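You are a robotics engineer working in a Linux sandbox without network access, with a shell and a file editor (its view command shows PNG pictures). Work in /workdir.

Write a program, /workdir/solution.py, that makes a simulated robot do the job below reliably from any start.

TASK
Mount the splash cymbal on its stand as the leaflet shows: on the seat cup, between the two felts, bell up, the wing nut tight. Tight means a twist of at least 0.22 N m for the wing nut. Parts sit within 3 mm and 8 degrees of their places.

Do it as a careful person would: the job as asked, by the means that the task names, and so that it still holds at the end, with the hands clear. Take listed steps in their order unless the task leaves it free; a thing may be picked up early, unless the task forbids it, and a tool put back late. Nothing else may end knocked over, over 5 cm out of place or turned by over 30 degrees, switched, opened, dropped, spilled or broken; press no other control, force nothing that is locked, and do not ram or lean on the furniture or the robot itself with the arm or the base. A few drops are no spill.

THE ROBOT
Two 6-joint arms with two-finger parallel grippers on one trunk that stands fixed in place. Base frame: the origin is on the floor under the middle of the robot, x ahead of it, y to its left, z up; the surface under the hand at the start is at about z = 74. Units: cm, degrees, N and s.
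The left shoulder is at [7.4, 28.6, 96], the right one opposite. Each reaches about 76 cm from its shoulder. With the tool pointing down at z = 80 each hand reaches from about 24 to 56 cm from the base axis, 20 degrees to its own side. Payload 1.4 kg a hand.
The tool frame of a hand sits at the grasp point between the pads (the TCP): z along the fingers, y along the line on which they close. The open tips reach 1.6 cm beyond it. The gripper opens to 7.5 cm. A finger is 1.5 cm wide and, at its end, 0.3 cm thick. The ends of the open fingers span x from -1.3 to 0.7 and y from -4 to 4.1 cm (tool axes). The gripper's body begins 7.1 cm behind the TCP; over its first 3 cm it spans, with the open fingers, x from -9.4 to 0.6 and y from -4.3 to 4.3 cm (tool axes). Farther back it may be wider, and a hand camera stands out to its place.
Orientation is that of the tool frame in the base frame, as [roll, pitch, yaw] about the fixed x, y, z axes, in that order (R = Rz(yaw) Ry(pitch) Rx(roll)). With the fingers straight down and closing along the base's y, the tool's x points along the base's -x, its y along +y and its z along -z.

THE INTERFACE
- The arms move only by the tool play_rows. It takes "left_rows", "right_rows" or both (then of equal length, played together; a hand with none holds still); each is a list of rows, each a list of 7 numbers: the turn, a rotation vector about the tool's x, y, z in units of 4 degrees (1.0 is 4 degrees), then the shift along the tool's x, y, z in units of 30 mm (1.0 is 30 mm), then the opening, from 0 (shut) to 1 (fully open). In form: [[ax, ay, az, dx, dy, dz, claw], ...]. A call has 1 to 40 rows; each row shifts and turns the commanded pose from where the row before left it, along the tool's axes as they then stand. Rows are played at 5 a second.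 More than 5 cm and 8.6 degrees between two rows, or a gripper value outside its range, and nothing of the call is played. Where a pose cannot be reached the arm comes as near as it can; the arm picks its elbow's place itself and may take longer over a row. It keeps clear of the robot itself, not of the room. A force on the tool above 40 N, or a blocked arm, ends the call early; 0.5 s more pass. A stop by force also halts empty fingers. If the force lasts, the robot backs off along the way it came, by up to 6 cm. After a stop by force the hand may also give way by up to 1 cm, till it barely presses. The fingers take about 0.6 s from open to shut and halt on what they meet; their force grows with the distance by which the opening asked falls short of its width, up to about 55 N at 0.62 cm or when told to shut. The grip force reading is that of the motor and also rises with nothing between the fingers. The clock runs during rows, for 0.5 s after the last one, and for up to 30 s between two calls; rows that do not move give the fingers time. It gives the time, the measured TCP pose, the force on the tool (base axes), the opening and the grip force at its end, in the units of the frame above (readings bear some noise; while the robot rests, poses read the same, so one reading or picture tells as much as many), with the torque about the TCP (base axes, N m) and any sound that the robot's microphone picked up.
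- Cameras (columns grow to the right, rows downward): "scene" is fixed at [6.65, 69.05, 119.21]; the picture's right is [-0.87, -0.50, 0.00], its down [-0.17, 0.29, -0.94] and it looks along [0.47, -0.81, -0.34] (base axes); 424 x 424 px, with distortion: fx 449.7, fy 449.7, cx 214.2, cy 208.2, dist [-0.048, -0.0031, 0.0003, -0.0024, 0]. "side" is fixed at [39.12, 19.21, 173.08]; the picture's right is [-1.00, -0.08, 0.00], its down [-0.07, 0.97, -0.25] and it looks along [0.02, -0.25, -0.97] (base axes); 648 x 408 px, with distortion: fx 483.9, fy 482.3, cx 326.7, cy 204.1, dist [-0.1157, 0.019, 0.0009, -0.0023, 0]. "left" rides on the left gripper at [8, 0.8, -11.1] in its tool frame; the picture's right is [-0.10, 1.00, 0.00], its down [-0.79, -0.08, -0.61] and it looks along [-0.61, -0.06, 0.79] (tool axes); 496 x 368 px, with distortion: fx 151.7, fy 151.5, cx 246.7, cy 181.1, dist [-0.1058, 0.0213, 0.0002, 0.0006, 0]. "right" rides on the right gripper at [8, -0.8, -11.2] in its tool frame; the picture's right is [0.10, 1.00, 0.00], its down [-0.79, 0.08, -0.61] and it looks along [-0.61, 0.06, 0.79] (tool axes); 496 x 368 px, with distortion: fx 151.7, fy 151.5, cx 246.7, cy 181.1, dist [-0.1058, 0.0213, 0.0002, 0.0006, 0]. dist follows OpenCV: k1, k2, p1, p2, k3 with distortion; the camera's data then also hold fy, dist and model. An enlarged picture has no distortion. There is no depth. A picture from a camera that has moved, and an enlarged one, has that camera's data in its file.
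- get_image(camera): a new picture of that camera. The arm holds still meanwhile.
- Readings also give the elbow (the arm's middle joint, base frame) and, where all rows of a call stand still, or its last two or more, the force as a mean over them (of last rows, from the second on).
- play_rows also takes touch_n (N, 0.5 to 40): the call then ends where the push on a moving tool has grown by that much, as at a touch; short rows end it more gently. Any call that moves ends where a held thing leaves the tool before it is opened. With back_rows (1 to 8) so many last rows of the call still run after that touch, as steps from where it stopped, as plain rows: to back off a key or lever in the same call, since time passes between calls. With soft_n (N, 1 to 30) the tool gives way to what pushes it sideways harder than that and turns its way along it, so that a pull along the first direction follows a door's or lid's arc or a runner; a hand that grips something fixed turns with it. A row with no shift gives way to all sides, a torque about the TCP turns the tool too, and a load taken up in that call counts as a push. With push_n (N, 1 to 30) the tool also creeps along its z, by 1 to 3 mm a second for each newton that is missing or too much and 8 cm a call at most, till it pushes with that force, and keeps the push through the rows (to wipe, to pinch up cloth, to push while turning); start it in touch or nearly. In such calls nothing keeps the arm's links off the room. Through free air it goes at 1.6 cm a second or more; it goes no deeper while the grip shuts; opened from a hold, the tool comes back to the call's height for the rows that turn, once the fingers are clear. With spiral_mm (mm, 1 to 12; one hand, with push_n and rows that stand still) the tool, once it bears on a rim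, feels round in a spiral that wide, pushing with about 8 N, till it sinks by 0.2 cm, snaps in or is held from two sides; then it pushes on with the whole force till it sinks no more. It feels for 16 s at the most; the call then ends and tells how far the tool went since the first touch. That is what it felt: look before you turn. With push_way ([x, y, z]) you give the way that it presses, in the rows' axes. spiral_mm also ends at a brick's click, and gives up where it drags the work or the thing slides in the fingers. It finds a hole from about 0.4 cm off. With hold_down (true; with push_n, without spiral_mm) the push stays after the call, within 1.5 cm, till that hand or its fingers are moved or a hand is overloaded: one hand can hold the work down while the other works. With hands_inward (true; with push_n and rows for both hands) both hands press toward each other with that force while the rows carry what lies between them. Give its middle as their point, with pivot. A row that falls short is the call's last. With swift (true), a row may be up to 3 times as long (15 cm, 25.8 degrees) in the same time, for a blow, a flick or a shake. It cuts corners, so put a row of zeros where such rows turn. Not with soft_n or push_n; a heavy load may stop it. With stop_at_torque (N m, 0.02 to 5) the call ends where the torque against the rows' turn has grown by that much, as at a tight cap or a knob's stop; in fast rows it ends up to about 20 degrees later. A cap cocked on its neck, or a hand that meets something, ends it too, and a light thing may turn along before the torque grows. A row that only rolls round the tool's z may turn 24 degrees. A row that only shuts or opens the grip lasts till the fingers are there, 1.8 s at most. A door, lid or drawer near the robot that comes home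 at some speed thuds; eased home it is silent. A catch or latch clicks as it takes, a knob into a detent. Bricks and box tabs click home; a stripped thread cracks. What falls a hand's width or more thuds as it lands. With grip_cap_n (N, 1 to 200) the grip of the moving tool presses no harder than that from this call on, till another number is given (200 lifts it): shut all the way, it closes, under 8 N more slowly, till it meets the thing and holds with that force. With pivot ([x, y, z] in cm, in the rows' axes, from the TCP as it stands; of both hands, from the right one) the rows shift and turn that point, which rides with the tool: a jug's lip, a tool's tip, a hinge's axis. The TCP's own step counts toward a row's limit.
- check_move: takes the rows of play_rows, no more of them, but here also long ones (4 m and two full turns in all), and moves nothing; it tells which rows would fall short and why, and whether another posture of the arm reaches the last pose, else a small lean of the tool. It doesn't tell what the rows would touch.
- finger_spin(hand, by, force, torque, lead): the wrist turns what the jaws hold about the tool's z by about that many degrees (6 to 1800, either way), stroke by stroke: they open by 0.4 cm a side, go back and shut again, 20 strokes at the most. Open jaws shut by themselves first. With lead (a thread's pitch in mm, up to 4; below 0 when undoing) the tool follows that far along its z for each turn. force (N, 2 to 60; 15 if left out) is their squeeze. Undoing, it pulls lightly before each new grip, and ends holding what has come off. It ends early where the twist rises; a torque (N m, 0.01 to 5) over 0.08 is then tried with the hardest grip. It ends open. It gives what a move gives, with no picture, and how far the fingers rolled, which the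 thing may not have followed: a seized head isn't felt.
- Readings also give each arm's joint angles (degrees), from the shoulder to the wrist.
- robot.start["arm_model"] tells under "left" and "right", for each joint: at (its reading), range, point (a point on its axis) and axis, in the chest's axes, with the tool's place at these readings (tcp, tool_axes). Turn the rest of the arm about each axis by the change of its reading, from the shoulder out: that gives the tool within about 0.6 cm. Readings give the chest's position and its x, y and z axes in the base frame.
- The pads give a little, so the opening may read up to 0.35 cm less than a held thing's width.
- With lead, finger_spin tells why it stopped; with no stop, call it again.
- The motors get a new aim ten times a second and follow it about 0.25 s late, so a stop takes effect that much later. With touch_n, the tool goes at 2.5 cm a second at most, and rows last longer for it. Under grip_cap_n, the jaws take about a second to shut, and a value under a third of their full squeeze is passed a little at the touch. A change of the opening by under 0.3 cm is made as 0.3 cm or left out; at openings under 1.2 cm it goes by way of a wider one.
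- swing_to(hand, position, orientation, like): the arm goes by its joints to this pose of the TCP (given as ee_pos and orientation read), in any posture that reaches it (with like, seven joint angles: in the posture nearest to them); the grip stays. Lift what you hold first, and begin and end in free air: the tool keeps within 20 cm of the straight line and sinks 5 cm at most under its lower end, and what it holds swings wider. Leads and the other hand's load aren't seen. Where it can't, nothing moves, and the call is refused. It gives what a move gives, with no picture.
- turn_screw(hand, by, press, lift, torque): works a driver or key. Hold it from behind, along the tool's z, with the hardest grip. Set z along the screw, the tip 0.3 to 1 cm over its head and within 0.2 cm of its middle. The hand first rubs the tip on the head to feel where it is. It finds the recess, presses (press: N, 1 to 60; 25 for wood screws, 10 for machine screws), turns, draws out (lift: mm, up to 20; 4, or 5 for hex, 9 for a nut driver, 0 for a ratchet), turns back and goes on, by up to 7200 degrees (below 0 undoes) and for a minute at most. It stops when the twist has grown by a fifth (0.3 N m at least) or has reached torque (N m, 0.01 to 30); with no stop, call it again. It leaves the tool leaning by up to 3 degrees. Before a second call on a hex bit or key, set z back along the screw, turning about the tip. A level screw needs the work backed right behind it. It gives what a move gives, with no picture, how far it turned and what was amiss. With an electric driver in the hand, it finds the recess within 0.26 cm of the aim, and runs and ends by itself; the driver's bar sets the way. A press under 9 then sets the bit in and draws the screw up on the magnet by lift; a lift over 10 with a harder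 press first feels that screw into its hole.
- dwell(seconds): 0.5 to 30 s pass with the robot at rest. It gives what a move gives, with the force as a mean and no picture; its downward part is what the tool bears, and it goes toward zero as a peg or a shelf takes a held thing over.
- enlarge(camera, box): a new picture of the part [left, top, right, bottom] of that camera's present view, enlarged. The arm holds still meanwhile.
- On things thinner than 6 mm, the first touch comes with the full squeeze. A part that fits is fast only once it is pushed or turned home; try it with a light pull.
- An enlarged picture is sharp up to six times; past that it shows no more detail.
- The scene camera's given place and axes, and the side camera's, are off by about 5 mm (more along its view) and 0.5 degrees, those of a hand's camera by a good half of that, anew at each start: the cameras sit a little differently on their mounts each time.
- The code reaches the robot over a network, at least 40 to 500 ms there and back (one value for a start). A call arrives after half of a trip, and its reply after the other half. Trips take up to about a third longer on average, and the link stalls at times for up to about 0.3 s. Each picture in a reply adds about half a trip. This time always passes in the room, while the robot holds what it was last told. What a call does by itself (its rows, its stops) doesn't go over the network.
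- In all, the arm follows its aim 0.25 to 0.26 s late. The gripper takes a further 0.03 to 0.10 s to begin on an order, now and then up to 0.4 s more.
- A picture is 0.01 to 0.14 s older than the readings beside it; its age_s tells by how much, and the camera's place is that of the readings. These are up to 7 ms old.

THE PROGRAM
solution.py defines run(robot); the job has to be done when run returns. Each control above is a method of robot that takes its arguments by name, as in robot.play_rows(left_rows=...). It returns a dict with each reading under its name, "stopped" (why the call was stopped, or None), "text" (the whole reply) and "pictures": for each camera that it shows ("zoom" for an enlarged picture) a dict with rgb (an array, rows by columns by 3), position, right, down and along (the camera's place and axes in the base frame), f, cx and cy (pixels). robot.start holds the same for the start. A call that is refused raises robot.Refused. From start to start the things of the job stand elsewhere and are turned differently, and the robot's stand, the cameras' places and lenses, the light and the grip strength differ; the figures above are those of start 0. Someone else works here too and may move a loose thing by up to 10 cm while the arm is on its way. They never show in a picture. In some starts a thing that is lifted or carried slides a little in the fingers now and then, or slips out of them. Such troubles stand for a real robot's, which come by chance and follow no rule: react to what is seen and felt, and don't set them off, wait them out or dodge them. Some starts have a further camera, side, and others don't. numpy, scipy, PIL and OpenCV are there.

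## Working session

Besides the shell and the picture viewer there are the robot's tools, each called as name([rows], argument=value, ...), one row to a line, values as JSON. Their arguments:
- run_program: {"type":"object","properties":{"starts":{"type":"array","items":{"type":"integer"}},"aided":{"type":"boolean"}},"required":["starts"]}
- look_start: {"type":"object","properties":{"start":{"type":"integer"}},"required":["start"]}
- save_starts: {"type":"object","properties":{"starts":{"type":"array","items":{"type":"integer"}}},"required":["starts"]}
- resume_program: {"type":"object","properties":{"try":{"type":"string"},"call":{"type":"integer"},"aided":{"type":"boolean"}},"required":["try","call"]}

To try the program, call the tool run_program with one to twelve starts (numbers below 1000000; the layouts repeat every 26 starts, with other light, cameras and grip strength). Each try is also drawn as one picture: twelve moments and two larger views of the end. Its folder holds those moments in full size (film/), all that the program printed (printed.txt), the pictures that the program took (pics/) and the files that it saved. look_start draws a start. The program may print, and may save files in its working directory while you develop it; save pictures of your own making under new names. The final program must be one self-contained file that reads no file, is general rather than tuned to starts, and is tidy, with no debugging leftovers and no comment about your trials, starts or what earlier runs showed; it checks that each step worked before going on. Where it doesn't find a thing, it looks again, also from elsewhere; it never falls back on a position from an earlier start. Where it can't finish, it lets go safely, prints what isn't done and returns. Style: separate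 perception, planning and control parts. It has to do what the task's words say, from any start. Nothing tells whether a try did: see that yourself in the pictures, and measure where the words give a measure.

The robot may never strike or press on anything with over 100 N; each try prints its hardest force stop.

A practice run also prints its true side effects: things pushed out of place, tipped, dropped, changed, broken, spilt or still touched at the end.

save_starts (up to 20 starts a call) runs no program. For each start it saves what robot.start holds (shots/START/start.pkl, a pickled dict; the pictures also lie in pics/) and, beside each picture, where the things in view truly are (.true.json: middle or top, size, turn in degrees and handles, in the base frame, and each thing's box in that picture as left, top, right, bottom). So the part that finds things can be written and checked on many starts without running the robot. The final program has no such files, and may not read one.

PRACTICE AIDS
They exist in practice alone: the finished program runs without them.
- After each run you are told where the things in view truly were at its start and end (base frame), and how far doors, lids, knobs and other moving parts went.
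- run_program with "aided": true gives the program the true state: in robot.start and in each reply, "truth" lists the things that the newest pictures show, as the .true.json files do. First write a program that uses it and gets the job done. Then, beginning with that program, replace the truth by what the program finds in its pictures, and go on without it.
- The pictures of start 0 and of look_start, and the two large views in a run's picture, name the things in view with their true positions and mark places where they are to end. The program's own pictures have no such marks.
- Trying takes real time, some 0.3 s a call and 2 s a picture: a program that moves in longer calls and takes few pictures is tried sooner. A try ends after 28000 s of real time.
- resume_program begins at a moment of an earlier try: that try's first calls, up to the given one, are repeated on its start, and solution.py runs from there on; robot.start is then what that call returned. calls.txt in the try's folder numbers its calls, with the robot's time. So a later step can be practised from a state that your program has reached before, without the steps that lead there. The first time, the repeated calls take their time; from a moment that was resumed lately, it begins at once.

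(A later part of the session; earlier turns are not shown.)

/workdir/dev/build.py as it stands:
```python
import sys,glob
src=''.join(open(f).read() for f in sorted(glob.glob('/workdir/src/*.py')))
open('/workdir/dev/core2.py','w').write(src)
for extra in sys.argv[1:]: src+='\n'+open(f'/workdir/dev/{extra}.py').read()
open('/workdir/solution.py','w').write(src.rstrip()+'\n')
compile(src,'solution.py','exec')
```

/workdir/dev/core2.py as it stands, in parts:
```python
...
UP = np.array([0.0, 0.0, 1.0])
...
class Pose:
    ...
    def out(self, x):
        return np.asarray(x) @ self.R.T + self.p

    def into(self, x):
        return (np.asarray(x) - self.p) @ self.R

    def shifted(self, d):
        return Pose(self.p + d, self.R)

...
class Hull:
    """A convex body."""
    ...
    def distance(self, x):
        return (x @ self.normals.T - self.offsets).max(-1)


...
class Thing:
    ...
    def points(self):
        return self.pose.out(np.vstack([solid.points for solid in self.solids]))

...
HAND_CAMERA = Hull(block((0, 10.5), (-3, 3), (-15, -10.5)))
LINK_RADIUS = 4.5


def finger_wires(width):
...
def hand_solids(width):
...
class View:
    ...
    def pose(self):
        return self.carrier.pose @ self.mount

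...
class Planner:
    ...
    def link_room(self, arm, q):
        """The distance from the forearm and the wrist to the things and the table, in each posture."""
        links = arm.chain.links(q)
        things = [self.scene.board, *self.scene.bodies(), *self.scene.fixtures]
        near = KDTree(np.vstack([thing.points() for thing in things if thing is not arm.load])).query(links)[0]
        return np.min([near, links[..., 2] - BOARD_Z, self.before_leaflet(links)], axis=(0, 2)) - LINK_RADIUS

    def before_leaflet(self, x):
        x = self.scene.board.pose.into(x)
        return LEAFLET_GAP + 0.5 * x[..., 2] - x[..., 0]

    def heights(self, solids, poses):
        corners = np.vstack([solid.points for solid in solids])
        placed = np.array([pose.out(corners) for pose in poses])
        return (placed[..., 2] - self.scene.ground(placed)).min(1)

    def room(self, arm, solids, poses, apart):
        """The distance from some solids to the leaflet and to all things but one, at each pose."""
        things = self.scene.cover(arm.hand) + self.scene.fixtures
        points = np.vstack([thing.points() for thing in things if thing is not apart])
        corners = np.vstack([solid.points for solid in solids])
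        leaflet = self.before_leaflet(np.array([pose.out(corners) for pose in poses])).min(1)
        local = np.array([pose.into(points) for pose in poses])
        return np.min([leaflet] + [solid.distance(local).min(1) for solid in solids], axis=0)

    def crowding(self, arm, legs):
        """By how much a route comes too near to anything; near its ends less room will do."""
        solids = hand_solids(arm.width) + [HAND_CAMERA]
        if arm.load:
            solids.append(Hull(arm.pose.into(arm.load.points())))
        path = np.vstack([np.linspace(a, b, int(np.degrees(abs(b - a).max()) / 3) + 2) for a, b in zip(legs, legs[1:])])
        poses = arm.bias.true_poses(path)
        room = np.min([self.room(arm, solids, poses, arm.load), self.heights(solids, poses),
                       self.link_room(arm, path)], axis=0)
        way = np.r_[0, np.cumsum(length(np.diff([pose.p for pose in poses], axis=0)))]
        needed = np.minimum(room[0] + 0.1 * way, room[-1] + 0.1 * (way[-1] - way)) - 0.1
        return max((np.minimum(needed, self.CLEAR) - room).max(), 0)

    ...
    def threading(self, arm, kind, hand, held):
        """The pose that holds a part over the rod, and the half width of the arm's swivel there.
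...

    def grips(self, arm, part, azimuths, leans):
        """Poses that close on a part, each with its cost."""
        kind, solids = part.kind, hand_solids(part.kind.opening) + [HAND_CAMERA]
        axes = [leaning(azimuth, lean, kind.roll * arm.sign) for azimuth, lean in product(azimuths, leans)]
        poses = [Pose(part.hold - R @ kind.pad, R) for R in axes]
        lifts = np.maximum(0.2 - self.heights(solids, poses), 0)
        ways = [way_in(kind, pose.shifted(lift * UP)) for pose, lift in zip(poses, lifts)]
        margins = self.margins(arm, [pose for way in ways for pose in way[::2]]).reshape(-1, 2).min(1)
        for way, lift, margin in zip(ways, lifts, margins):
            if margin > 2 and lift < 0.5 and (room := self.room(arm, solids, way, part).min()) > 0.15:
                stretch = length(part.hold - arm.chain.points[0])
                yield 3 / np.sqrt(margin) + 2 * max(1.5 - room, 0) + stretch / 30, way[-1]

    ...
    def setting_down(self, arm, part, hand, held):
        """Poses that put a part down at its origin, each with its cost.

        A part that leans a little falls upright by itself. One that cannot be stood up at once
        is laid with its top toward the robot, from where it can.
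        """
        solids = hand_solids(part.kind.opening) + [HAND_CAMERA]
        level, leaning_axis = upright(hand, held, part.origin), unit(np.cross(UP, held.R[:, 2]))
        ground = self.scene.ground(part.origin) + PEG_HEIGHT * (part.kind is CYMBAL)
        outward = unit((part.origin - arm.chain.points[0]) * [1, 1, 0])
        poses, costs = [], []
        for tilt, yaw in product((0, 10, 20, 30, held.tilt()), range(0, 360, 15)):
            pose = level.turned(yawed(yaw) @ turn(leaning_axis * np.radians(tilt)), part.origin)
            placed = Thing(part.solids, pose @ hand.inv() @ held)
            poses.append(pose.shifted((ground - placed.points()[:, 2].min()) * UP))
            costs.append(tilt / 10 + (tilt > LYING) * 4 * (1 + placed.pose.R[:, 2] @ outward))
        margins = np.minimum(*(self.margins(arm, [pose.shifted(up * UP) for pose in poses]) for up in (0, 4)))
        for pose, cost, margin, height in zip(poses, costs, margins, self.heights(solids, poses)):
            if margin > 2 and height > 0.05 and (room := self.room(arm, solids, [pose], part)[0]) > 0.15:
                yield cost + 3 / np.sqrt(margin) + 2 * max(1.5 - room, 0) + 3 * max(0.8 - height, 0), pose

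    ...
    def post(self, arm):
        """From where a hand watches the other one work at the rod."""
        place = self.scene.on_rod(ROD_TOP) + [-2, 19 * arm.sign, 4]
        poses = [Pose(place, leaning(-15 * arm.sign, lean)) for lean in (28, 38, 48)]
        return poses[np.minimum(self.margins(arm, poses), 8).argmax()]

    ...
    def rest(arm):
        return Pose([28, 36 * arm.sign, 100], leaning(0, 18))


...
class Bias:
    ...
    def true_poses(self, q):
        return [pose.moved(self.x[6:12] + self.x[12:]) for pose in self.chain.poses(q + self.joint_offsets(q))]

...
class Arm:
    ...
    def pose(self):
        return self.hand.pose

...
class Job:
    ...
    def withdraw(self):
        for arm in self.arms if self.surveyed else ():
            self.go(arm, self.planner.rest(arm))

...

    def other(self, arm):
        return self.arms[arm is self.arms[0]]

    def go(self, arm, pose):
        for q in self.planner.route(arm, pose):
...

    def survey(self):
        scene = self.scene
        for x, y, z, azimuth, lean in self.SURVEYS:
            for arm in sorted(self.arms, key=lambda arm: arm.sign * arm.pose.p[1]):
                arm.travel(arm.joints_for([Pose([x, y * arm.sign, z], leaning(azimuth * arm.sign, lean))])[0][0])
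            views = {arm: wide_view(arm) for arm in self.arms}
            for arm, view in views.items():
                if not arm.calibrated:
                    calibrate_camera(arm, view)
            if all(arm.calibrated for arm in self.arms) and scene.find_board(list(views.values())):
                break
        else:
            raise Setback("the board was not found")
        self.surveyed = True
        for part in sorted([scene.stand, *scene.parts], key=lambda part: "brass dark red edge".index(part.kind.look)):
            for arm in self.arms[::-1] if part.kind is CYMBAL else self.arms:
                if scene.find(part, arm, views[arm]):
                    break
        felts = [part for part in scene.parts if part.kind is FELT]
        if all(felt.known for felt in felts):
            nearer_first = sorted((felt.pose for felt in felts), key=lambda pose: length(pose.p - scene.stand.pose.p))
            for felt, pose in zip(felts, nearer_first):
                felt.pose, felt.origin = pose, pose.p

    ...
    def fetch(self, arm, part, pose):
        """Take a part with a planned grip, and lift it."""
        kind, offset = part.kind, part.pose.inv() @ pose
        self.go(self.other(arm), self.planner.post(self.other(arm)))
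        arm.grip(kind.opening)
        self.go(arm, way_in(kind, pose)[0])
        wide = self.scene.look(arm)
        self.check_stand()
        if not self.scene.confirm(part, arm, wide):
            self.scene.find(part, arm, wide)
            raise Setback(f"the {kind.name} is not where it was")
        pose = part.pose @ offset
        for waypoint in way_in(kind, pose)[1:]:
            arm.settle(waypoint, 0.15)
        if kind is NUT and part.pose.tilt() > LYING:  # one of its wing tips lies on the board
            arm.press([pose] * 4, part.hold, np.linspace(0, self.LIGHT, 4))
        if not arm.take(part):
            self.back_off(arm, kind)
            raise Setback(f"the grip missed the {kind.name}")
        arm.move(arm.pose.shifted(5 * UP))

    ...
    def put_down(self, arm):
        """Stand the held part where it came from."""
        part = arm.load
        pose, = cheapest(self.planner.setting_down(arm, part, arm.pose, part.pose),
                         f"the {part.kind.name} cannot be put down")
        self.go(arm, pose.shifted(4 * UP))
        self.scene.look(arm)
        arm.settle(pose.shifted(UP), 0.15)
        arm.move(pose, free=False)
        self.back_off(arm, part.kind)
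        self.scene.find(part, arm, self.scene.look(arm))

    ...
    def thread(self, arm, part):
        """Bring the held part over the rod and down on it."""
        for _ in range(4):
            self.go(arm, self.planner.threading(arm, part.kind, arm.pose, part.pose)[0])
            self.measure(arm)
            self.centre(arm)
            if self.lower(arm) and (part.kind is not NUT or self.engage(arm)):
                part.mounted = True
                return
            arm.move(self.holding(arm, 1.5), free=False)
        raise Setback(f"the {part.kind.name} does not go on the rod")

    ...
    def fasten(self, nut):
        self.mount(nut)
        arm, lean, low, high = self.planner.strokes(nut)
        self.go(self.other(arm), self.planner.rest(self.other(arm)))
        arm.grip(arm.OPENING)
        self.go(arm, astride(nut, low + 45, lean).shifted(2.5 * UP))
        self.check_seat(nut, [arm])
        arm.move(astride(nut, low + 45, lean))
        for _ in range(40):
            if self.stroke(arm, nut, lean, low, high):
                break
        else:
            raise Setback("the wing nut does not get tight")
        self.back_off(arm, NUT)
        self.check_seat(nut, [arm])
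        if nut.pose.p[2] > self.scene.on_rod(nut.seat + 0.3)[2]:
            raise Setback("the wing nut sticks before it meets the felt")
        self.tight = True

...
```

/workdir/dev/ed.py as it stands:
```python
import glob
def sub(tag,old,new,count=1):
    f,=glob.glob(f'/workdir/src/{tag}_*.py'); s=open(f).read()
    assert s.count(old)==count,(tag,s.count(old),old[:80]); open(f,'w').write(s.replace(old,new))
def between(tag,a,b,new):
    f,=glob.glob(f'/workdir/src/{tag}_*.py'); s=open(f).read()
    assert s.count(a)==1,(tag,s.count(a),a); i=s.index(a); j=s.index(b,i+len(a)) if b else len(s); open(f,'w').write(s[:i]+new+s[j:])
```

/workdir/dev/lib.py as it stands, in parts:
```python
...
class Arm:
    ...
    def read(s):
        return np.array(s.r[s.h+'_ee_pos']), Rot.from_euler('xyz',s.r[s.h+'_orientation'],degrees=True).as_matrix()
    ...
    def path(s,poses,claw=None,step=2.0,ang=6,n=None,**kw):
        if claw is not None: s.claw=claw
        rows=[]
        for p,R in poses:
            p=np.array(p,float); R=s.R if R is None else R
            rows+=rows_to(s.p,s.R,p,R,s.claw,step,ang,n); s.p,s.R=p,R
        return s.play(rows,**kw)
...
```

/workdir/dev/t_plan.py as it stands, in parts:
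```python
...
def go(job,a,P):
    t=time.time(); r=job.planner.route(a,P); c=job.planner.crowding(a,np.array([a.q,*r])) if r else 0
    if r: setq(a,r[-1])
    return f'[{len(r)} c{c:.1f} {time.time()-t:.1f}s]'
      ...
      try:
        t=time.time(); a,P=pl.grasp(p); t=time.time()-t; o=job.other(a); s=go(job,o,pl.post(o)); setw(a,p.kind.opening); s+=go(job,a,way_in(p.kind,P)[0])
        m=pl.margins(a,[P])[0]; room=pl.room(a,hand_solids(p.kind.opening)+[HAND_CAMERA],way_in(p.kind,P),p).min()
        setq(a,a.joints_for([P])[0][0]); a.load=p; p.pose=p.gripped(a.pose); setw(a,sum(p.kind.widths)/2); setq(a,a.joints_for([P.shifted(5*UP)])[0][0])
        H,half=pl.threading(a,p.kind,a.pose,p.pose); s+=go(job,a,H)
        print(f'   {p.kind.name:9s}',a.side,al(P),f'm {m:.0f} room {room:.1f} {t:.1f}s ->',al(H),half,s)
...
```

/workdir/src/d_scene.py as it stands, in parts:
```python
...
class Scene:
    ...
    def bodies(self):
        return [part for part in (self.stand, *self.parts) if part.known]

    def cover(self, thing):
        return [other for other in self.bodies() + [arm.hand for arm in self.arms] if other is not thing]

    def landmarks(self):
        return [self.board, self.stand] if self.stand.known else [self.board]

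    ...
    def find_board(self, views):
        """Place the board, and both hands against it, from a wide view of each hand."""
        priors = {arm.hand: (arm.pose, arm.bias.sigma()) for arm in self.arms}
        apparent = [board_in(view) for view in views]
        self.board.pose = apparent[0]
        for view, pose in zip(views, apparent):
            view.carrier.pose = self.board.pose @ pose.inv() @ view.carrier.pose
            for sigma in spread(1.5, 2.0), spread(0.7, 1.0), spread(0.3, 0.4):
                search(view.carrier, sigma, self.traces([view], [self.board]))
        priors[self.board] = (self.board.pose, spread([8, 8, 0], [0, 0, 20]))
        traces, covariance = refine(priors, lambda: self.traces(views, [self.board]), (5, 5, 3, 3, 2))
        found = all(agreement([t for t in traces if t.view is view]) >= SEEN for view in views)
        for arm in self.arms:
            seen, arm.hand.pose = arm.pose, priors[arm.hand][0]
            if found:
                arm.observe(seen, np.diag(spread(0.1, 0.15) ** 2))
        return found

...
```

```bash
cd /workdir && python3 - <<'E'
import sys; sys.path.insert(0,'dev')
from ed import *
sub('b','LINK_RADIUS = 4.5\n','LINK_RADIUS = 4.5\nHAND_BALLS = [(-4.4, 0, -10), (5.5, 0, -12.5), (-2, 0, -3)]  # the hand as balls of that radius\n')
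sub('d','''    def landmarks(self):''','''    def other(self, arm):
        return self.arms[arm is self.arms[0]]

    def landmarks(self):''')
sub('e','''    def before_leaflet(self, x):''','''    def arm_room(self, arm, solids, q):
        """The distance from an arm and the solids of its hand to the other arm, in each posture."""
        other = self.scene.other(arm)
        balls = np.vstack([other.chain.links(other.q)[0], other.pose.out(HAND_BALLS)])
        local = np.array([pose.into(balls) for pose in arm.bias.true_poses(q)])
        links = KDTree(balls).query(arm.chain.links(q))[0] - LINK_RADIUS
        return np.hstack([links] + [solid.distance(local) for solid in solids]).min(1) - LINK_RADIUS

    def before_leaflet(self, x):''')
sub('e','''    def room(self, arm, solids, poses, apart):''','''    def room(self, solids, poses, apart):''')
sub('e','things = self.scene.cover(arm.hand) + self.scene.fixtures','things = [self.scene.board, *self.scene.bodies(), *self.scene.fixtures]')
sub('e','''[self.room(arm, solids, poses, arm.load), self.heights(solids, poses),
                       self.link_room(arm, path)]''','''[self.room(solids, poses, arm.load), self.heights(solids, poses), self.link_room(arm, path),
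                       self.arm_room(arm, solids, path)]''')
sub('e','self.room(arm, solids, way, part)','self.room(solids, way, part)')
sub('e','self.room(arm, solids, [pose], part)','self.room(solids, [pose], part)')
sub('e','''                yield 3 / np.sqrt(margin) + 2 * max(1.5 - room, 0) + stretch / 30, way[-1]''','''                yield 3 / np.sqrt(margin) + 2 * max(1.5 - room, 0) + stretch / 30 + self.across(arm, part.hold), way[-1]''')
sub('e','''    def grips(self, arm, part, azimuths, leans):''','''    def across(self, arm, place):
        """Whether a place lies on the other arm's side of the stand."""
        return arm.sign * (place - self.scene.stand.pose.p)[1] < 0

    def grips(self, arm, part, azimuths, leans):''')
sub('g','''    def other(self, arm):
        return self.arms[arm is self.arms[0]]

''','')
sub('g','''    def survey(self):''','''    def make_way(self, arm, place):
        """Send the other arm to its post, or to rest if this one is to work on its side."""
        other = self.scene.other(arm)
        self.go(other, self.planner.rest(other) if self.planner.across(arm, place) else self.planner.post(other))

    def survey(self):''')
sub('g','''        self.go(self.other(arm), self.planner.post(self.other(arm)))
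''','''        self.make_way(arm, part.hold)
''')
sub('g','''        self.go(arm, pose.shifted(4 * UP))
''','''        self.make_way(arm, part.origin)
        self.go(arm, pose.shifted(4 * UP))
''')
sub('g','''        for _ in range(4):
            self.go(arm, self.planner.threading(arm, part.kind, arm.pose, part.pose)[0])
''','''        other = self.scene.other(arm)
        for _ in range(4):
            self.go(arm, self.planner.threading(arm, part.kind, arm.pose, part.pose)[0])
            self.go(other, self.planner.post(other))
''')
sub('g','''        self.go(self.other(arm), self.planner.rest(self.other(arm)))
''','''        other = self.scene.other(arm)
        self.go(other, self.planner.rest(other))
''')
s=open('dev/t_plan.py').read()
s=s.replace("o=job.other(a); s=go(job,o,pl.post(o))","o=sc.other(a); s=go(job,o,pl.rest(o) if pl.across(a,p.hold) else pl.post(o))").replace("pl.room(a,hand","pl.room(hand").replace("s+=go(job,a,H)","s+=go(job,a,H); s+=go(job,o,pl.post(o)); s+=f' gap {pl.arm_room(a,hand_solids(a.width)+[HAND_CAMERA,Hull(a.pose.into(p.points()))],a.q[None])[0]:.1f}'").replace("job.other(a)","sc.other(a)")
open('dev/t_plan.py','w').write(s)
E
python3 dev/build.py dbg; ls shots; python3 dev/t_plan.py 0 1 2 3 4 5 6 7 9 11
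```

```text
0
1
10
11
12
2
3
4
5
6
7
8
9
start 0 [45.  -3.  74.9] [array([26.8, 22.4]), array([25.3, 22.4])] 6
   seat cup  right az 20 lean 32 m 36 room 2.6 0.7s -> az 35 lean 32 70.0 [1 c0.0 0.0s][1 c0.0 0.1s][2 c0.0 0.2s][0 c0.0 0.0s] gap 6.9
   felt      right az 20 lean 32 m 28 room 1.5 0.6s -> az 35 lean 32 75.0 [0 c0.0 0.0s][3 c0.0 0.2s][3 c0.0 0.1s][0 c0.0 0.0s] gap 6.3
   cymbal    left az -60 lean 85 m 14 room 2.7 0.2s -> az -71 lean 85 35.0 [1 c0.0 0.0s][1 c0.0 0.1s][2 c0.0 0.1s][0 c0.0 0.0s] gap 5.4
   felt      right az 10 lean 32 m 32 room 4.7 0.6s -> az 35 lean 32 75.0 [1 c0.0 0.1s][1 c0.0 0.0s][3 c0.0 0.1s][0 c0.0 0.0s] gap 6.3
   wing nut  right az 25 lean 32 m 36 room 5.0 0.3s -> az 83 lean 32 72.5 [0 c0.0 0.0s][2 c0.0 0.1s][2 c0.0 0.2s][0 c0.0 0.0s] gap 2.8
   strokes right [33, np.float64(-10.0), np.float64(90.0)] [1 c0.0 0.0s] [2 c0.0 0.1s]
start 1 [50.  -3.  74.9] [array([22.4, 22.4]), array([20.9, 22.4])] 6
   seat cup  right az 20 lean 32 m 32 room 2.6 0.6s -> az 32 lean 32 52.5 [1 c0.0 0.0s][1 c0.0 0.0s][2 c0.0 0.2s][0 c0.0 0.0s] gap 7.3
   felt      right az 30 lean 32 m 23 room 1.5 0.5s -> az 33 lean 32 57.5 [0 c0.0 0.0s][2 c0.0 0.1s][2 c0.0 0.1s][0 c0.0 0.0s] gap 6.7
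   cymbal    left az -60 lean 85 m 23 room 2.7 0.2s -> az -38 lean 85 57.5 [1 c0.0 0.0s][1 c0.0 0.1s][3 c0.0 0.3s][0 c0.0 0.0s] gap 5.7
   felt      right az 10 lean 32 m 26 room 4.2 0.5s -> az 33 lean 32 57.5 [1 c0.0 0.1s][1 c0.0 0.0s][2 c0.0 0.2s][0 c0.0 0.0s] gap 6.7
   wing nut  right az 25 lean 39 m 37 room 5.4 0.3s -> az 83 lean 39 62.5 [0 c0.0 0.0s][3 c0.0 0.2s][2 c0.0 0.2s][0 c0.0 0.0s] gap 6.1
   strokes right [33, np.float64(-15.0), np.float64(85.0)] [1 c0.0 0.0s] [2 c0.0 0.1s]
start 2 [50.   2.  74.9] [array([21.2, 22.4]), array([22.2, 22.4])] 6
   seat cup  right az 30 lean 32 m 31 room 3.1 0.7s -> az 38 lean 32 32.5 [1 c0.0 0.0s][1 c0.0 0.0s][2 c0.0 0.2s][0 c0.0 0.0s] gap 6.6
   felt      right az 20 lean 32 m 20 room 2.3 0.6s -> az 35 lean 32 40.0 [0 c0.0 0.0s][3 c0.0 0.1s][2 c0.0 0.1s][0 c0.0 0.0s] gap 6.7
   cymbal    left az -50 lean 85 m 17 room 3.2 0.2s -> az -61 lean 85 35.0 [1 c0.0 0.0s][1 c0.0 0.1s][2 c0.0 0.1s][0 c0.0 0.0s] gap 5.4
   felt      right az 10 lean 32 m 27 room 4.4 0.5s -> az 35 lean 32 40.0 [1 c0.0 0.1s][1 c0.0 0.0s][2 c0.0 0.2s][0 c0.0 0.0s] gap 6.7
   wing nut  right az 25 lean 45 m 37 room 6.0 0.3s -> az 88 lean 45 57.5 [0 c0.0 0.0s][3 c0.0 0.2s][2 c0.0 0.2s][0 c0.0 0.0s] gap 9.2
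   strokes left [33, np.float64(-77.5), np.float64(22.5)] [1 c0.0 0.1s] [2 c0.0 0.1s]
start 3 [45.   2.  74.9] [array([25.6, 22.4]), array([26.6, 22.4])] 6
   seat cup  right az 30 lean 32 m 34 room 3.7 0.7s -> az 40 lean 32 60.0 [1 c0.0 0.0s][1 c0.0 0.0s][2 c0.0 0.2s][0 c0.0 0.0s] gap 6.9
   felt      right az 20 lean 32 m 27 room 2.1 0.6s -> az 40 lean 32 65.0 [0 c0.0 0.0s][3 c0.0 0.1s][3 c0.0 0.1s][0 c0.0 0.0s] gap 6.0
   cymbal    left az -60 lean 85 m 15 room 2.7 0.2s -> az -71 lean 85 30.0 [1 c0.0 0.0s][1 c0.0 0.1s][2 c0.0 0.1s][0 c0.0 0.0s] gap 5.4
   felt      right az 10 lean 32 m 30 room 4.2 0.5s -> az 40 lean 32 65.0 [1 c0.0 0.1s][1 c0.0 0.0s][2 c0.0 0.2s][0 c0.0 0.0s] gap 6.0
   wing nut  right az 25 lean 32 m 38 room 5.0 0.3s -> az 88 lean 32 62.5 [0 c0.0 0.0s][3 c0.0 0.1s][2 c0.0 0.2s][0 c0.0 0.0s] gap 2.9
   strokes left [33, np.float64(-80.0), np.float64(20.0)] [1 c0.0 0.1s] [2 c0.0 0.1s]
start 4 [45.   7.  74.9] [array([23.8, 22.4]), array([27.2, 22.4])] 6
   seat cup  right az 30 lean 32 m 34 room 1.8 0.8s -> az 42 lean 32 37.5 [1 c0.0 0.0s][1 c0.0 0.0s][2 c0.0 0.2s][0 c0.0 0.0s] gap 6.5
   felt      right az 30 lean 32 m 24 room 2.6 0.7s -> az 43 lean 32 42.5 [0 c0.0 0.0s][3 c0.0 0.2s][2 c0.0 0.1s][0 c0.0 0.0s] gap 6.1
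   cymbal    left az -50 lean 85 m 16 room 3.2 0.2s -> az -71 lean 85 25.0 [1 c0.0 0.0s][1 c0.0 0.1s][2 c0.0 0.1s][0 c0.0 0.0s] gap 5.5
   felt      right az 20 lean 32 m 30 room 4.5 0.7s -> az 42 lean 32 42.5 [1 c0.0 0.1s][1 c0.0 0.0s][3 c0.0 0.2s][0 c0.0 0.0s] gap 6.1
   wing nut  right az 25 lean 45 m 29 room 6.0 0.3s -> az 95 lean 45 60.0 [0 c0.0 0.0s][2 c0.0 0.2s][2 c0.0 0.2s][0 c0.0 0.0s] gap 9.4
   strokes left [33, np.float64(-75.0), np.float64(25.0)] [1 c0.0 0.1s] [2 c0.0 0.1s]
start 5 [40.   7.  74.9] [array([27.5, 22.4]), array([30.9, 22.4])] 6
   seat cup  right az 40 lean 32 m 36 room 3.8 0.8s -> az 48 lean 32 62.5 [1 c0.0 0.0s][1 c0.0 0.1s][2 c0.0 0.2s][0 c0.0 0.0s] gap 5.5
   felt      right az 30 lean 32 m 29 room 2.2 0.8s -> az 47 lean 32 67.5 [0 c0.0 0.0s][3 c0.0 0.2s][3 c0.0 0.1s][0 c0.0 0.0s] gap 5.3
   cymbal    left az -50 lean 80 m 16 room 3.3 0.2s -> az -71 lean 80 30.0 [1 c0.0 0.0s][1 c0.0 0.1s][2 c0.0 0.2s][0 c0.0 0.0s] gap 5.5
   felt      right az 30 lean 32 m 34 room 4.0 0.7s -> az 48 lean 32 67.5 [1 c0.0 0.1s][1 c0.0 0.0s][3 c0.0 0.1s][0 c0.0 0.0s] gap 5.3
   wing nut  right az 25 lean 32 m 32 room 5.2 0.4s -> az 97 lean 32 62.5 [0 c0.0 0.0s][3 c0.0 0.1s][2 c0.0 0.2s][0 c0.0 0.0s] gap 3.8
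   strokes left [33, np.float64(-77.5), np.float64(22.5)] [1 c0.0 0.1s] [2 c0.0 0.1s]
start 6 [40.   7.  74.9] [array([27.5, 22.4]), array([30.9, 22.4])] 6
   seat cup  right az 40 lean 32 m 35 room 4.1 0.8s -> az 48 lean 32 62.5 [1 c0.0 0.0s][1 c0.0 0.0s][2 c0.0 0.2s][0 c0.0 0.0s] gap 5.5
   felt      right az 30 lean 32 m 29 room 3.4 0.8s -> az 47 lean 32 67.5 [0 c0.0 0.0s][3 c0.0 0.2s][2 c0.0 0.1s][0 c0.0 0.0s] gap 5.3
   cymbal    left az -50 lean 80 m 16 room 3.3 0.2s -> az -71 lean 80 30.0 [1 c0.0 0.0s][1 c0.0 0.1s][2 c0.0 0.1s][0 c0.0 0.0s] gap 5.5
   felt      right az 20 lean 32 m 35 room 4.0 0.7s -> az 47 lean 32 67.5 [1 c0.0 0.1s][1 c0.0 0.0s][3 c0.0 0.2s][0 c0.0 0.0s] gap 5.3
   wing nut  right az 25 lean 32 m 32 room 5.2 0.4s -> az 97 lean 32 62.5 [0 c0.0 0.0s][3 c0.0 0.1s][2 c0.0 0.2s][0 c0.0 0.0s] gap 3.8
   strokes left [33, np.float64(-77.5), np.float64(22.5)] [1 c0.0 0.1s] [2 c0.0 0.1s]
start 7 [45.   7.  74.9] [array([23.8, 22.4]), array([27.2, 22.4])] 6
   seat cup  right az 30 lean 32 m 32 room 3.2 0.8s -> az 42 lean 32 37.5 [1 c0.0 0.0s][1 c0.0 0.0s][2 c0.0 0.2s][0 c0.0 0.0s] gap 6.5
   felt      right az 50 lean 32 m 23 room 1.6 0.7s -> az 43 lean 32 42.5 [0 c0.0 0.0s][3 c0.0 0.1s][2 c0.0 0.1s][0 c0.0 0.0s] gap 6.1
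   cymbal    left az -50 lean 85 m 16 room 3.2 0.2s -> az -71 lean 85 25.0 [1 c0.0 0.0s][1 c0.0 0.1s][2 c0.0 0.1s][0 c0.0 0.0s] gap 5.5
   felt      right az 20 lean 32 m 27 room 4.5 0.6s -> az 42 lean 32 42.5 [1 c0.0 0.1s][1 c0.0 0.0s][2 c0.0 0.1s][0 c0.0 0.0s] gap 6.1
   wing nut  right az 25 lean 45 m 29 room 6.0 0.3s -> az 95 lean 45 60.0 [0 c0.0 0.0s][2 c0.0 0.2s][2 c0.0 0.2s][0 c0.0 0.0s] gap 9.4
   strokes left [33, np.float64(-75.0), np.float64(25.0)] [1 c0.0 0.1s] [2 c0.0 0.1s]
start 9 [50.   2.  74.9] [array([21.1, 22.4]), array([22.2, 22.4])] 6
   seat cup  right az 30 lean 32 m 31 room 3.1 0.7s -> az 38 lean 32 32.5 [1 c0.0 0.0s][1 c0.0 0.0s][2 c0.0 0.2s][0 c0.0 0.0s] gap 6.6
   felt      right az 20 lean 32 m 21 room 2.6 0.6s -> az 35 lean 32 40.0 [0 c0.0 0.0s][3 c0.0 0.2s][3 c0.0 0.1s][0 c0.0 0.0s] gap 6.7
   cymbal    left az -50 lean 85 m 17 room 3.2 0.2s -> az -61 lean 85 35.0 [1 c0.0 0.0s][1 c0.0 0.1s][2 c0.0 0.1s][0 c0.0 0.0s] gap 5.4
   felt      right az 10 lean 32 m 27 room 4.2 0.5s -> az 35 lean 32 40.0 [1 c0.0 0.1s][1 c0.0 0.0s][2 c0.0 0.2s][0 c0.0 0.0s] gap 6.7
   wing nut  right az 25 lean 45 m 37 room 6.0 0.3s -> az 88 lean 45 57.5 [0 c0.0 0.0s][3 c0.0 0.2s][2 c0.0 0.2s][0 c0.0 0.0s] gap 9.2
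   strokes left [33, np.float64(-77.5), np.float64(22.5)] [1 c0.0 0.1s] [2 c0.0 0.1s]
start 11 [50.  -8.  74.9] [array([22.9, 22.4]), array([18.7, 22.4])] 6
   seat cup  right az 20 lean 32 m 34 room 3.7 0.6s -> az 25 lean 32 65.0 [1 c0.0 0.0s][1 c0.0 0.0s][2 c0.0 0.2s][0 c0.0 0.0s] gap 8.1
   felt      right az 10 lean 32 m 25 room 2.7 0.5s -> az 27 lean 32 67.5 [0 c0.0 0.0s][3 c0.0 0.2s][3 c0.0 0.1s][0 c0.0 0.0s] gap 6.7
   cymbal    left az -60 lean 85 m 20 room 2.7 0.2s -> az -36 lean 85 55.0 [1 c0.0 0.0s][1 c0.0 0.1s][3 c0.0 0.3s][0 c0.0 0.0s] gap 5.7
   felt      right az 0 lean 32 m 27 room 4.7 0.5s -> az 27 lean 32 67.5 [1 c0.0 0.1s][1 c0.0 0.0s][3 c0.0 0.1s][0 c0.0 0.0s] gap 6.7
   wing nut  right az 25 lean 32 m 34 room 5.0 0.3s -> az 78 lean 32 67.5 [0 c0.0 0.0s][3 c0.0 0.2s][2 c0.0 0.2s][0 c0.0 0.0s] gap 2.2
   strokes right [33, np.float64(-20.0), np.float64(80.0)] [1 c0.0 0.0s] [2 c0.0 0.1s]
```

```bash
cd /workdir && python3 - <<'E'
import sys; sys.path.insert(0,'dev')
from ed import *
sub('g','''    def make_way(self, arm, place):''','''    def inner_first(self):
        return sorted(self.arms, key=lambda arm: arm.sign * (arm.pose.p - self.scene.board.pose.p)[1])

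    def make_way(self, arm, place):''')
sub('g','for arm in sorted(self.arms, key=lambda arm: arm.sign * arm.pose.p[1]):','for arm in self.inner_first():')
sub('g','''            for arm in self.arms:
                self.go(arm, self.planner.post(arm))''','''            for arm in self.inner_first():
                self.go(arm, self.planner.post(arm))''')
sub('g','for arm in self.arms if self.surveyed else ():','for arm in self.inner_first() if self.surveyed else ():')
E
python3 dev/build.py dbg
```

```text
(no output)
```

run_program(starts=[0,2,4,10], aided=true)

```text
start 0: the program ran to its end; ended at 59 s after 40 calls; force stops 0; side effects: none; picture: runs/027_start0/film.png
truly, at the start (base frame, cm): seat cup middle [40.5, -15.5, 76.7], turned -90.0 degrees; cymbal felt middle [50.0, -15.5, 75.5], turned -90.0 degrees; splash cymbal middle [45.0, 15.0, 80.4], turned -90.0 degrees; cymbal felt middle [47.8, -22.2, 75.5], turned -54.0 degrees; wing nut middle [40.0, -24.0, 76.1], turned -65.0 degrees; cymbal stand middle [45.0, -3.0, 83.3], turned -90.0 degrees; grey parts board middle [45.0, -3.0, 77.8], turned -90.0 degrees
truly, at the end (base frame, cm): seat cup middle [42.1, -10.2, 77.2], turned -85.0 degrees; cymbal felt middle [50.0, -15.5, 75.5], turned -90.0 degrees; splash cymbal middle [45.0, 15.0, 80.4], turned -90.0 degrees; cymbal felt middle [47.8, -22.2, 75.5], turned -54.0 degrees; wing nut middle [40.0, -24.0, 76.1], turned -65.0 degrees; address label middle [41.3, 64.0, 81.5], turned -90.0 degrees; label feeder middle [45.6, 64.0, 77.7], turned -90.0 degrees; cymbal stand middle [45.0, -3.0, 83.3], turned -90.0 degrees
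saved 0 survey
#6 board True [45.61 -3.16 74.9 ] -0.7 0.87
#7 find cymbal l True 0.98 [45.87 14.97 80.36] t1 y-2 | truth [45.0, 15.0, 80.4] y-90.0 t0
#8 find stand r True 0.85 [45.79 -2.91 75.7 ] t0 y0 | truth [45.0, -3.0, 83.3] y-90.0 t0
#9 find seat cup r True 0.96 [ 40.93 -15.57  76.68] t1 y-5 | truth [40.5, -15.5, 76.7] y-90.0 t0
#10 find felt r True 0.92 [ 48.27 -22.36  75.49] t1 y-1 | truth [47.8, -22.2, 75.5] y-54.0 t0
#11 find felt r True 0.93 [ 50.62 -15.63  75.5 ] t1 y-2 | truth [50.0, -15.5, 75.5] y-90.0 t0
#12 find wing nut r True 0.71 [ 40.35 -24.11  76.08] t1 y115 | truth [40.0, -24.0, 76.1] y-65.0 t0
saved 12 mount0
#16 look r board 0.97 stand 0.97 d [0.46 0.17 0.27] [-0.18  0.31  0.18]
#17 confirm seat cup r az20 l31 True 1.00 [-0.    0.01  0.09] t0
#21 take True w 1.1 F [-1.1, -0.5, 0.2] off [-0.13 -0.02 -0.06]
   !! 23 ['heard: thud', 'stopped in row 11 (right hand): the held thing left the tool; the commanded pose is now the measured one']
Setback: the seat cup left the fingers.
#32 gauge seat cup False 0.22 rod 0.83 hole [ 0.13  0.1  -4.7 ] t0.0 y4 d [0. 0. 0.] | truth [42.1, -10.2, 77.2] y-85.0 t23
#37 find seat cup r True 0.14 [43.48 -9.83 76.2 ] t115 y98 | truth [42.1, -10.2, 77.2] y-85.0 t23
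Setback: the seat cup cannot be stood up.
Setback: the seat cup cannot be stood up.
Setback: the seat cup cannot be stood up.
Setback: the seat cup cannot be stood up.
Setback: the seat cup cannot be stood up.
Setback: the seat cup cannot be stood up.
Setback: the seat cup cannot be stood up.
Setback: the seat cup cannot be stood up.
Stopped: the seat cup cannot be stood up.
saved 37 withdraw
Not done: the seat cup is not mounted, the felt is not mounted, the cymbal is not mounted, the felt is not mounted, the wing nut is not mounted, the wing nut is not tight.
#39 end 58.7

start 2: the program ran to its end; ended at 1077 s after 641 calls; force stops 0; side effects: none; picture: runs/027_start2/film.png
truly, at the start (base frame, cm): seat cup middle [45.5, -10.5, 76.7], turned -90.0 degrees; cymbal felt middle [55.3, -8.7, 75.5], turned 7.0 degrees; splash cymbal middle [50.0, 20.0, 80.4], turned -90.0 degrees; cymbal felt middle [52.5, -18.6, 75.5], turned 59.0 degrees; wing nut middle [45.0, -19.0, 76.1], turned -65.0 degrees; cymbal stand middle [50.0, 2.0, 83.3], turned -90.0 degrees; grey parts board middle [50.0, 2.0, 77.8], turned -90.0 degrees
truly, at the end (base frame, cm): seat cup middle [50.0, 2.0, 88.9], turned -82.0 degrees; cymbal felt middle [50.0, 1.9, 90.0], turned -46.0 degrees; splash cymbal middle [50.1, 1.9, 88.7], turned -106.0 degrees; cymbal felt middle [50.0, 1.9, 88.6], turned 85.0 degrees; wing nut middle [50.0, 2.0, 91.9], turned -31.0 degrees; address label middle [46.3, 69.0, 81.5], turned -90.0 degrees
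 -> az-76 l32 w 1.78 T [-0.03  0.05  0.03  0.02  0.05  0.02  0.02  0.1 ] Fz 13.2 lat 3.2 [50.0, 2.0, 83.3] yaw-91.0 tilt0
#519 gauge wing nut True 0.83 rod 0.80 hole [ 0.14  0.04 -0.86] t1.3 y104 d [0.13 0.04 0.03] | truth [50.0, 2.0, 92.1] y-77.0 t0
#529 screw l False az14 l33 -> az-77 l32 w 4.44 T [0.01 0.08 0.07 0.05 0.07 0.09 0.05 0.07] Fz 13.7 lat 3.4 [50.0, 1.9, 83.3] yaw-91.0 tilt0
#533 gauge wing nut True 0.73 rod 0.82 hole [ 0.11  0.02 -0.89] t1.5 y12 d [0.12 0.02 0.  ] | truth [50.0, 1.9, 92.1] y-168.0 t0
#543 screw l False az13 l33 -> az-77 l32 w 1.78 T [0.05 0.05 0.09 0.01 0.08 0.05 0.09 0.04] Fz 13.9 lat 2.3 [50.0, 1.9, 83.3] yaw-91.0 tilt0
#547 gauge wing nut True 0.79 rod 0.85 hole [-0.07  0.01 -0.83] t0.9 y-76 d [-0.07  0.01  0.17] | truth [50.0, 1.9, 92.1] y104.0 t0
#559 screw l False az15 l33 -> az-76 l32 w 4.46 T [-0.02  0.06  0.04  0.07  0.06  0.06  0.04  0.06] Fz 12.3 lat 1.8 [50.0, 2.0, 83.4] yaw-91.0 tilt0
#563 gauge wing nut True 0.69 rod 0.72 hole [ 0.13  0.04 -0.95] t1.5 y-167 d [0.12 0.03 0.04] | truth [50.0, 1.9, 92.0] y12.0 t0
#574 screw l False az13 l33 -> az-76 l33 w 1.78 T [0.04 0.03 0.01 0.07 0.06 0.07 0.03 0.07] Fz 13.5 lat 2.2 [50.0, 1.9, 83.3] yaw-91.0 tilt0
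#578 gauge wing nut True 0.80 rod 0.80 hole [-0.05  0.01 -0.9 ] t1.1 y103 d [-0.05  0.01  0.1 ] | truth [50.0, 1.9, 92.0] y-76.0 t0
#590 screw l False az13 l33 -> az-77 l32 w 4.46 T [-0.02  0.06  0.05  0.05  0.02  0.07  0.08  0.02] Fz 12.1 lat 3.0 [50.0, 2.0, 83.3] yaw-91.0 tilt0
#594 gauge wing nut True 0.71 rod 0.82 hole [ 0.14  0.03 -1.02] t1.2 y12 d [ 0.12  0.03 -0.02] | truth [50.0, 2.0, 92.0] y-167.0 t0
#604 screw l False az12 l33 -> az-77 l33 w 1.78 T [0.03 0.06 0.05 0.05 0.03 0.05 0.04] Fz 12.9 lat 2.7 [50.0, 2.0, 83.3] yaw-91.0 tilt0
#608 gauge wing nut True 0.81 rod 0.82 hole [-0.04  0.01 -0.96] t1.1 y-75 d [-0.03  0.01  0.04] | truth [50.0, 2.0, 91.9] y105.0 t0
#619 screw l False az15 l33 -> az-76 l32 w 4.46 T [-0.02  0.04  0.06 -0.01  0.07  0.06  0.02  0.05] Fz 12.7 lat 2.3 [50.0, 1.9, 83.3] yaw-91.0 tilt0
#623 gauge wing nut True 0.70 rod 0.88 hole [ 0.12  0.02 -1.08] t1.5 y-166 d [ 0.12  0.02 -0.09] | truth [50.0, 1.9, 91.9] y14.0 t0
#632 screw l True az13 l33 -> az-58 l32 w 1.68 T [0.02 0.05 0.09 0.08 0.25 0.36 0.51] Fz 13.4 lat 2.3 [50.0, 2.0, 83.3] yaw-91.0 tilt0
#637 gauge wing nut True 0.69 rod 0.93 hole [ 0.04 -0.09 -1.14] t1.3 y150 d [-0.02 -0.07 -0.14] | truth [50.0, 2.0, 91.9] y-31.0 t0
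saved 637 withdraw
The cymbal is mounted.
#640 end 1076.7

start 4: the program ran to its end; ended at 886 s after 690 calls; force stops 0; side effects: none; picture: runs/027_start4/film.png
truly, at the start (base frame, cm): seat cup middle [39.7, -7.1, 76.7], turned -104.0 degrees; cymbal felt middle [50.0, -5.5, 75.5], turned -90.0 degrees; splash cymbal middle [45.0, 25.0, 80.4], turned -90.0 degrees; cymbal felt middle [47.3, -12.1, 75.5], turned 96.0 degrees; wing nut middle [40.0, -14.0, 76.1], turned -65.0 degrees; cymbal stand middle [45.0, 7.0, 83.3], turned -90.0 degrees; grey parts board middle [45.0, 7.0, 77.8], turned -90.0 degrees
truly, at the end (base frame, cm): seat cup middle [45.1, 6.8, 88.9], turned -94.0 degrees; cymbal felt middle [45.1, 6.7, 88.6], turned -56.0 degrees; splash cymbal middle [45.2, 6.8, 88.7], turned -101.0 degrees; cymbal felt middle [45.1, 6.7, 90.0], turned 121.0 degrees; wing nut middle [45.1, 6.9, 91.9], turned -34.0 degrees; cymbal stand middle [45.1, 6.9, 83.3], turned -91.0 degrees; grey parts board middle [45.0, 7.0, 77.8], turned -90.0 degrees; address label middle [41.3, 74.0, 81.5], turned -90.0 degrees
> az-77 l33 w 1.78 T [0.01 0.08 0.05 0.04 0.05 0.06 0.06] Fz 12.6 lat 4.0 [45.1, 6.9, 83.3] yaw-90.0 tilt0
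#570 gauge wing nut True 0.77 rod 0.80 hole [-0.02  0.05 -0.82] t1.6 y105 d [-0.01  0.05  0.18] | truth [45.1, 6.9, 92.1] y-77.0 t0
#581 screw l False az16 l33 -> az-76 l32 w 4.46 T [-0.04  0.04  0.06  0.02  0.08  0.08  0.03  0.08] Fz 13.3 lat 3.4 [45.1, 6.9, 83.3] yaw-90.0 tilt0
#585 gauge wing nut True 0.72 rod 0.82 hole [ 0.1   0.06 -0.91] t1.4 y12 d [0.1  0.05 0.06] | truth [45.1, 6.9, 92.1] y-169.0 t0
#596 screw l False az12 l33 -> az-78 l32 w 1.78 T [-0.01  0.06  0.07  0.01  0.06  0.04  0.03] Fz 13.1 lat 3.5 [45.1, 6.9, 83.3] yaw-90.0 tilt0
#600 gauge wing nut True 0.78 rod 0.88 hole [-0.02  0.06 -0.88] t1.7 y-77 d [-0.01  0.06  0.12] | truth [45.1, 6.9, 92.1] y102.0 t0
#611 screw l False az14 l33 -> az-77 l32 w 4.46 T [-0.04  0.06  0.02  0.04  0.02  0.05  0.07  0.02] Fz 12.1 lat 3.8 [45.1, 6.9, 83.4] yaw-90.0 tilt0
#615 gauge wing nut True 0.78 rod 0.82 hole [ 0.1   0.06 -0.97] t1.4 y-168 d [0.11 0.06 0.03] | truth [45.1, 6.9, 92.0] y11.0 t0
#625 screw l False az12 l33 -> az-77 l32 w 1.78 T [-0.03  0.05  0.02  0.08  0.06  0.07  0.03] Fz 13.2 lat 3.9 [45.1, 6.9, 83.3] yaw-91.0 tilt0
#629 gauge wing nut True 0.75 rod 0.82 hole [-0.03  0.05 -0.92] t1.7 y105 d [-0.02  0.05  0.08] | truth [45.1, 6.9, 92.0] y-78.0 t0
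#640 screw l False az17 l33 -> az-76 l33 w 4.46 T [-0.03  0.07  0.05  0.05  0.02  0.03  0.07  0.  ] Fz 13.7 lat 2.9 [45.1, 6.9, 83.4] yaw-91.0 tilt0
#644 gauge wing nut True 0.82 rod 0.78 hole [ 0.13  0.07 -1.06] t1.3 y11 d [ 0.13  0.07 -0.06] | truth [45.1, 6.9, 92.0] y-170.0 t0
#654 screw l False az12 l33 -> az-78 l33 w 1.78 T [-0.01  0.02  0.    0.01  0.03  0.05  0.05] Fz 14.1 lat 2.3 [45.1, 6.9, 83.3] yaw-91.0 tilt0
#658 gauge wing nut True 0.76 rod 0.82 hole [-0.11  0.03 -0.96] t1.1 y-78 d [-0.1   0.03  0.04] | truth [45.1, 6.9, 91.9] y102.0 t0
#668 screw l False az12 l33 -> az-77 l33 w 4.46 T [-0.01  0.04  0.05  0.05  0.02  0.06  0.02] Fz 13.1 lat 3.2 [45.2, 6.9, 83.4] yaw-91.0 tilt0
#672 gauge wing nut True 0.73 rod 0.78 hole [ 0.1   0.06 -1.09] t1.5 y-167 d [ 0.1   0.06 -0.09] | truth [45.1, 6.9, 91.9] y12.0 t0
#681 screw l True az13 l33 -> az-59 l33 w 1.68 T [0.02 0.05 0.16 0.03 0.2  0.26 0.49] Fz 12.9 lat 2.8 [45.1, 6.9, 83.3] yaw-91.0 tilt0
#686 gauge wing nut True 0.75 rod 0.80 hole [-0.01 -0.07 -0.98] t1.6 y147 d [-0.07 -0.06  0.02] | truth [45.1, 6.9, 91.9] y-34.0 t0
saved 686 withdraw
The cymbal is mounted.
#689 end 886.4

start 10: the program ran to its end; ended at 962 s after 682 calls; force stops 0; side effects: none; picture: runs/027_start10/film.png
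truly, at the start (base frame, cm): seat cup middle [40.5, -15.5, 76.7], turned -90.0 degrees; cymbal felt middle [50.0, -15.5, 75.5], turned -90.0 degrees; splash cymbal middle [45.0, 15.0, 80.4], turned -90.0 degrees; cymbal felt middle [49.0, -24.0, 75.5], turned -90.0 degrees; wing nut middle [40.5, -23.4, 75.8], turned 112.0 degrees; cymbal stand middle [45.0, -3.0, 83.3], turned -90.0 degrees; grey parts board middle [45.0, -3.0, 77.8], turned -90.0 degrees
truly, at the end (base frame, cm): seat cup middle [45.2, -3.0, 88.9], turned -79.0 degrees; cymbal felt middle [45.2, -3.0, 88.6], turned -71.0 degrees; splash cymbal middle [45.3, -3.1, 88.7], turned -103.0 degrees; cymbal felt middle [45.3, -3.0, 90.0], turned -71.0 degrees; wing nut middle [45.1, -3.0, 91.9], turned 134.0 degrees; address label middle [41.3, 64.0, 81.5], turned -90.0 degrees; label feeder middle [45.6, 64.0, 77.7], turned -90.0 degrees; cymbal stand middle [45.1, -3.0, 83.3], turned -91.0 degrees
T [-0.02  0.07  0.07  0.07  0.07  0.08  0.05] Fz 2.9 lat 3.9 [45.1, -3.0, 83.3] yaw-91.0 tilt0
#562 gauge wing nut True 0.70 rod 0.82 hole [-0.    0.1  -0.74] t1.5 y80 d [-0.01  0.1  -0.01] | truth [45.1, -3.0, 92.1] y81.0 t0
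#573 screw r False az80 l33 -> az-10 l33 w 1.76 T [-0.05  0.06  0.08  0.06  0.    0.04  0.03  0.04] Fz 13.0 lat 3.1 [45.1, -3.0, 83.3] yaw-91.0 tilt0
#577 gauge wing nut True 0.76 rod 0.88 hole [-0.04 -0.12 -0.68] t1.1 y-7 d [-0.04 -0.12  0.3 ] | truth [45.1, -3.0, 92.1] y-9.0 t0
#588 screw r False az84 l33 -> az-8 l32 w 4.44 T [-0.02  0.02  0.03  0.04  0.07  0.04  0.05  0.05] Fz 1.6 lat 4.2 [45.1, -3.0, 83.3] yaw-91.0 tilt0
#592 gauge wing nut True 0.70 rod 0.82 hole [-0.01  0.07 -0.8 ] t1.1 y-102 d [-0.    0.07 -0.08] | truth [45.1, -3.0, 92.0] y-102.0 t0
#602 screw r False az78 l33 -> az-10 l33 w 1.76 T [-0.05  0.1   0.02  0.09 -0.01  0.03  0.07] Fz 13.1 lat 3.1 [45.1, -3.0, 83.3] yaw-91.0 tilt0
#606 gauge wing nut True 0.79 rod 0.82 hole [-0.02 -0.14 -0.74] t1.1 y173 d [-0.02 -0.13  0.23] | truth [45.1, -3.0, 92.0] y172.0 t0
#617 screw r False az83 l33 -> az-9 l32 w 4.47 T [0.03 0.05 0.08 0.05 0.05 0.03 0.06 0.  ] Fz 13.6 lat 4.8 [45.1, -3.0, 83.3] yaw-91.0 tilt0
#621 gauge wing nut True 0.72 rod 0.78 hole [-0.    0.09 -0.87] t1.4 y79 d [ 0.01  0.09 -0.04] | truth [45.1, -3.0, 92.0] y79.0 t0
#631 screw r False az79 l33 -> az-9 l33 w 1.76 T [-0.01  0.02  0.05  0.04  0.04  0.04  0.05] Fz 12.9 lat 1.6 [45.1, -3.0, 83.3] yaw-91.0 tilt0
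#635 gauge wing nut True 0.78 rod 0.88 hole [-0.03 -0.12 -0.81] t1.1 y-7 d [-0.02 -0.12  0.19] | truth [45.1, -3.0, 92.0] y-9.0 t0
#646 screw r False az83 l33 -> az-8 l32 w 4.44 T [-0.01  0.06  0.1   0.06  0.02  0.03  0.05  0.01] Fz 12.7 lat 2.6 [45.1, -3.0, 83.3] yaw-91.0 tilt0
#650 gauge wing nut True 0.71 rod 0.80 hole [ 0.   -0.12 -0.84] t1.1 y-102 d [ 0.01 -0.12  0.08] | truth [45.1, -3.0, 91.9] y-102.0 t0
#661 screw r False az77 l33 -> az-10 l33 w 1.76 T [-0.01  0.04  0.06  0.03  0.04  0.04  0.09] Fz 14.1 lat 2.0 [45.1, -3.0, 83.3] yaw-91.0 tilt0
#665 gauge wing nut True 0.83 rod 0.85 hole [-0.01 -0.13 -0.87] t1.2 y172 d [-0.01 -0.13  0.12] | truth [45.1, -3.0, 91.9] y171.0 t0
#674 screw r True az82 l33 -> az43 l33 w 4.47 T [-0.01  0.15  0.35  0.36  0.43  0.49] Fz 12.5 lat 1.8 [45.1, -3.0, 83.3] yaw-91.0 tilt0
#679 gauge wing nut True 0.78 rod 0.88 hole [-0.06 -0.07 -1.03] t1.3 y132 d [-0.03 -0.08 -0.07] | truth [45.1, -3.0, 91.9] y134.0 t0
saved 679 withdraw
The cymbal is mounted.
#681 end 961.5
```

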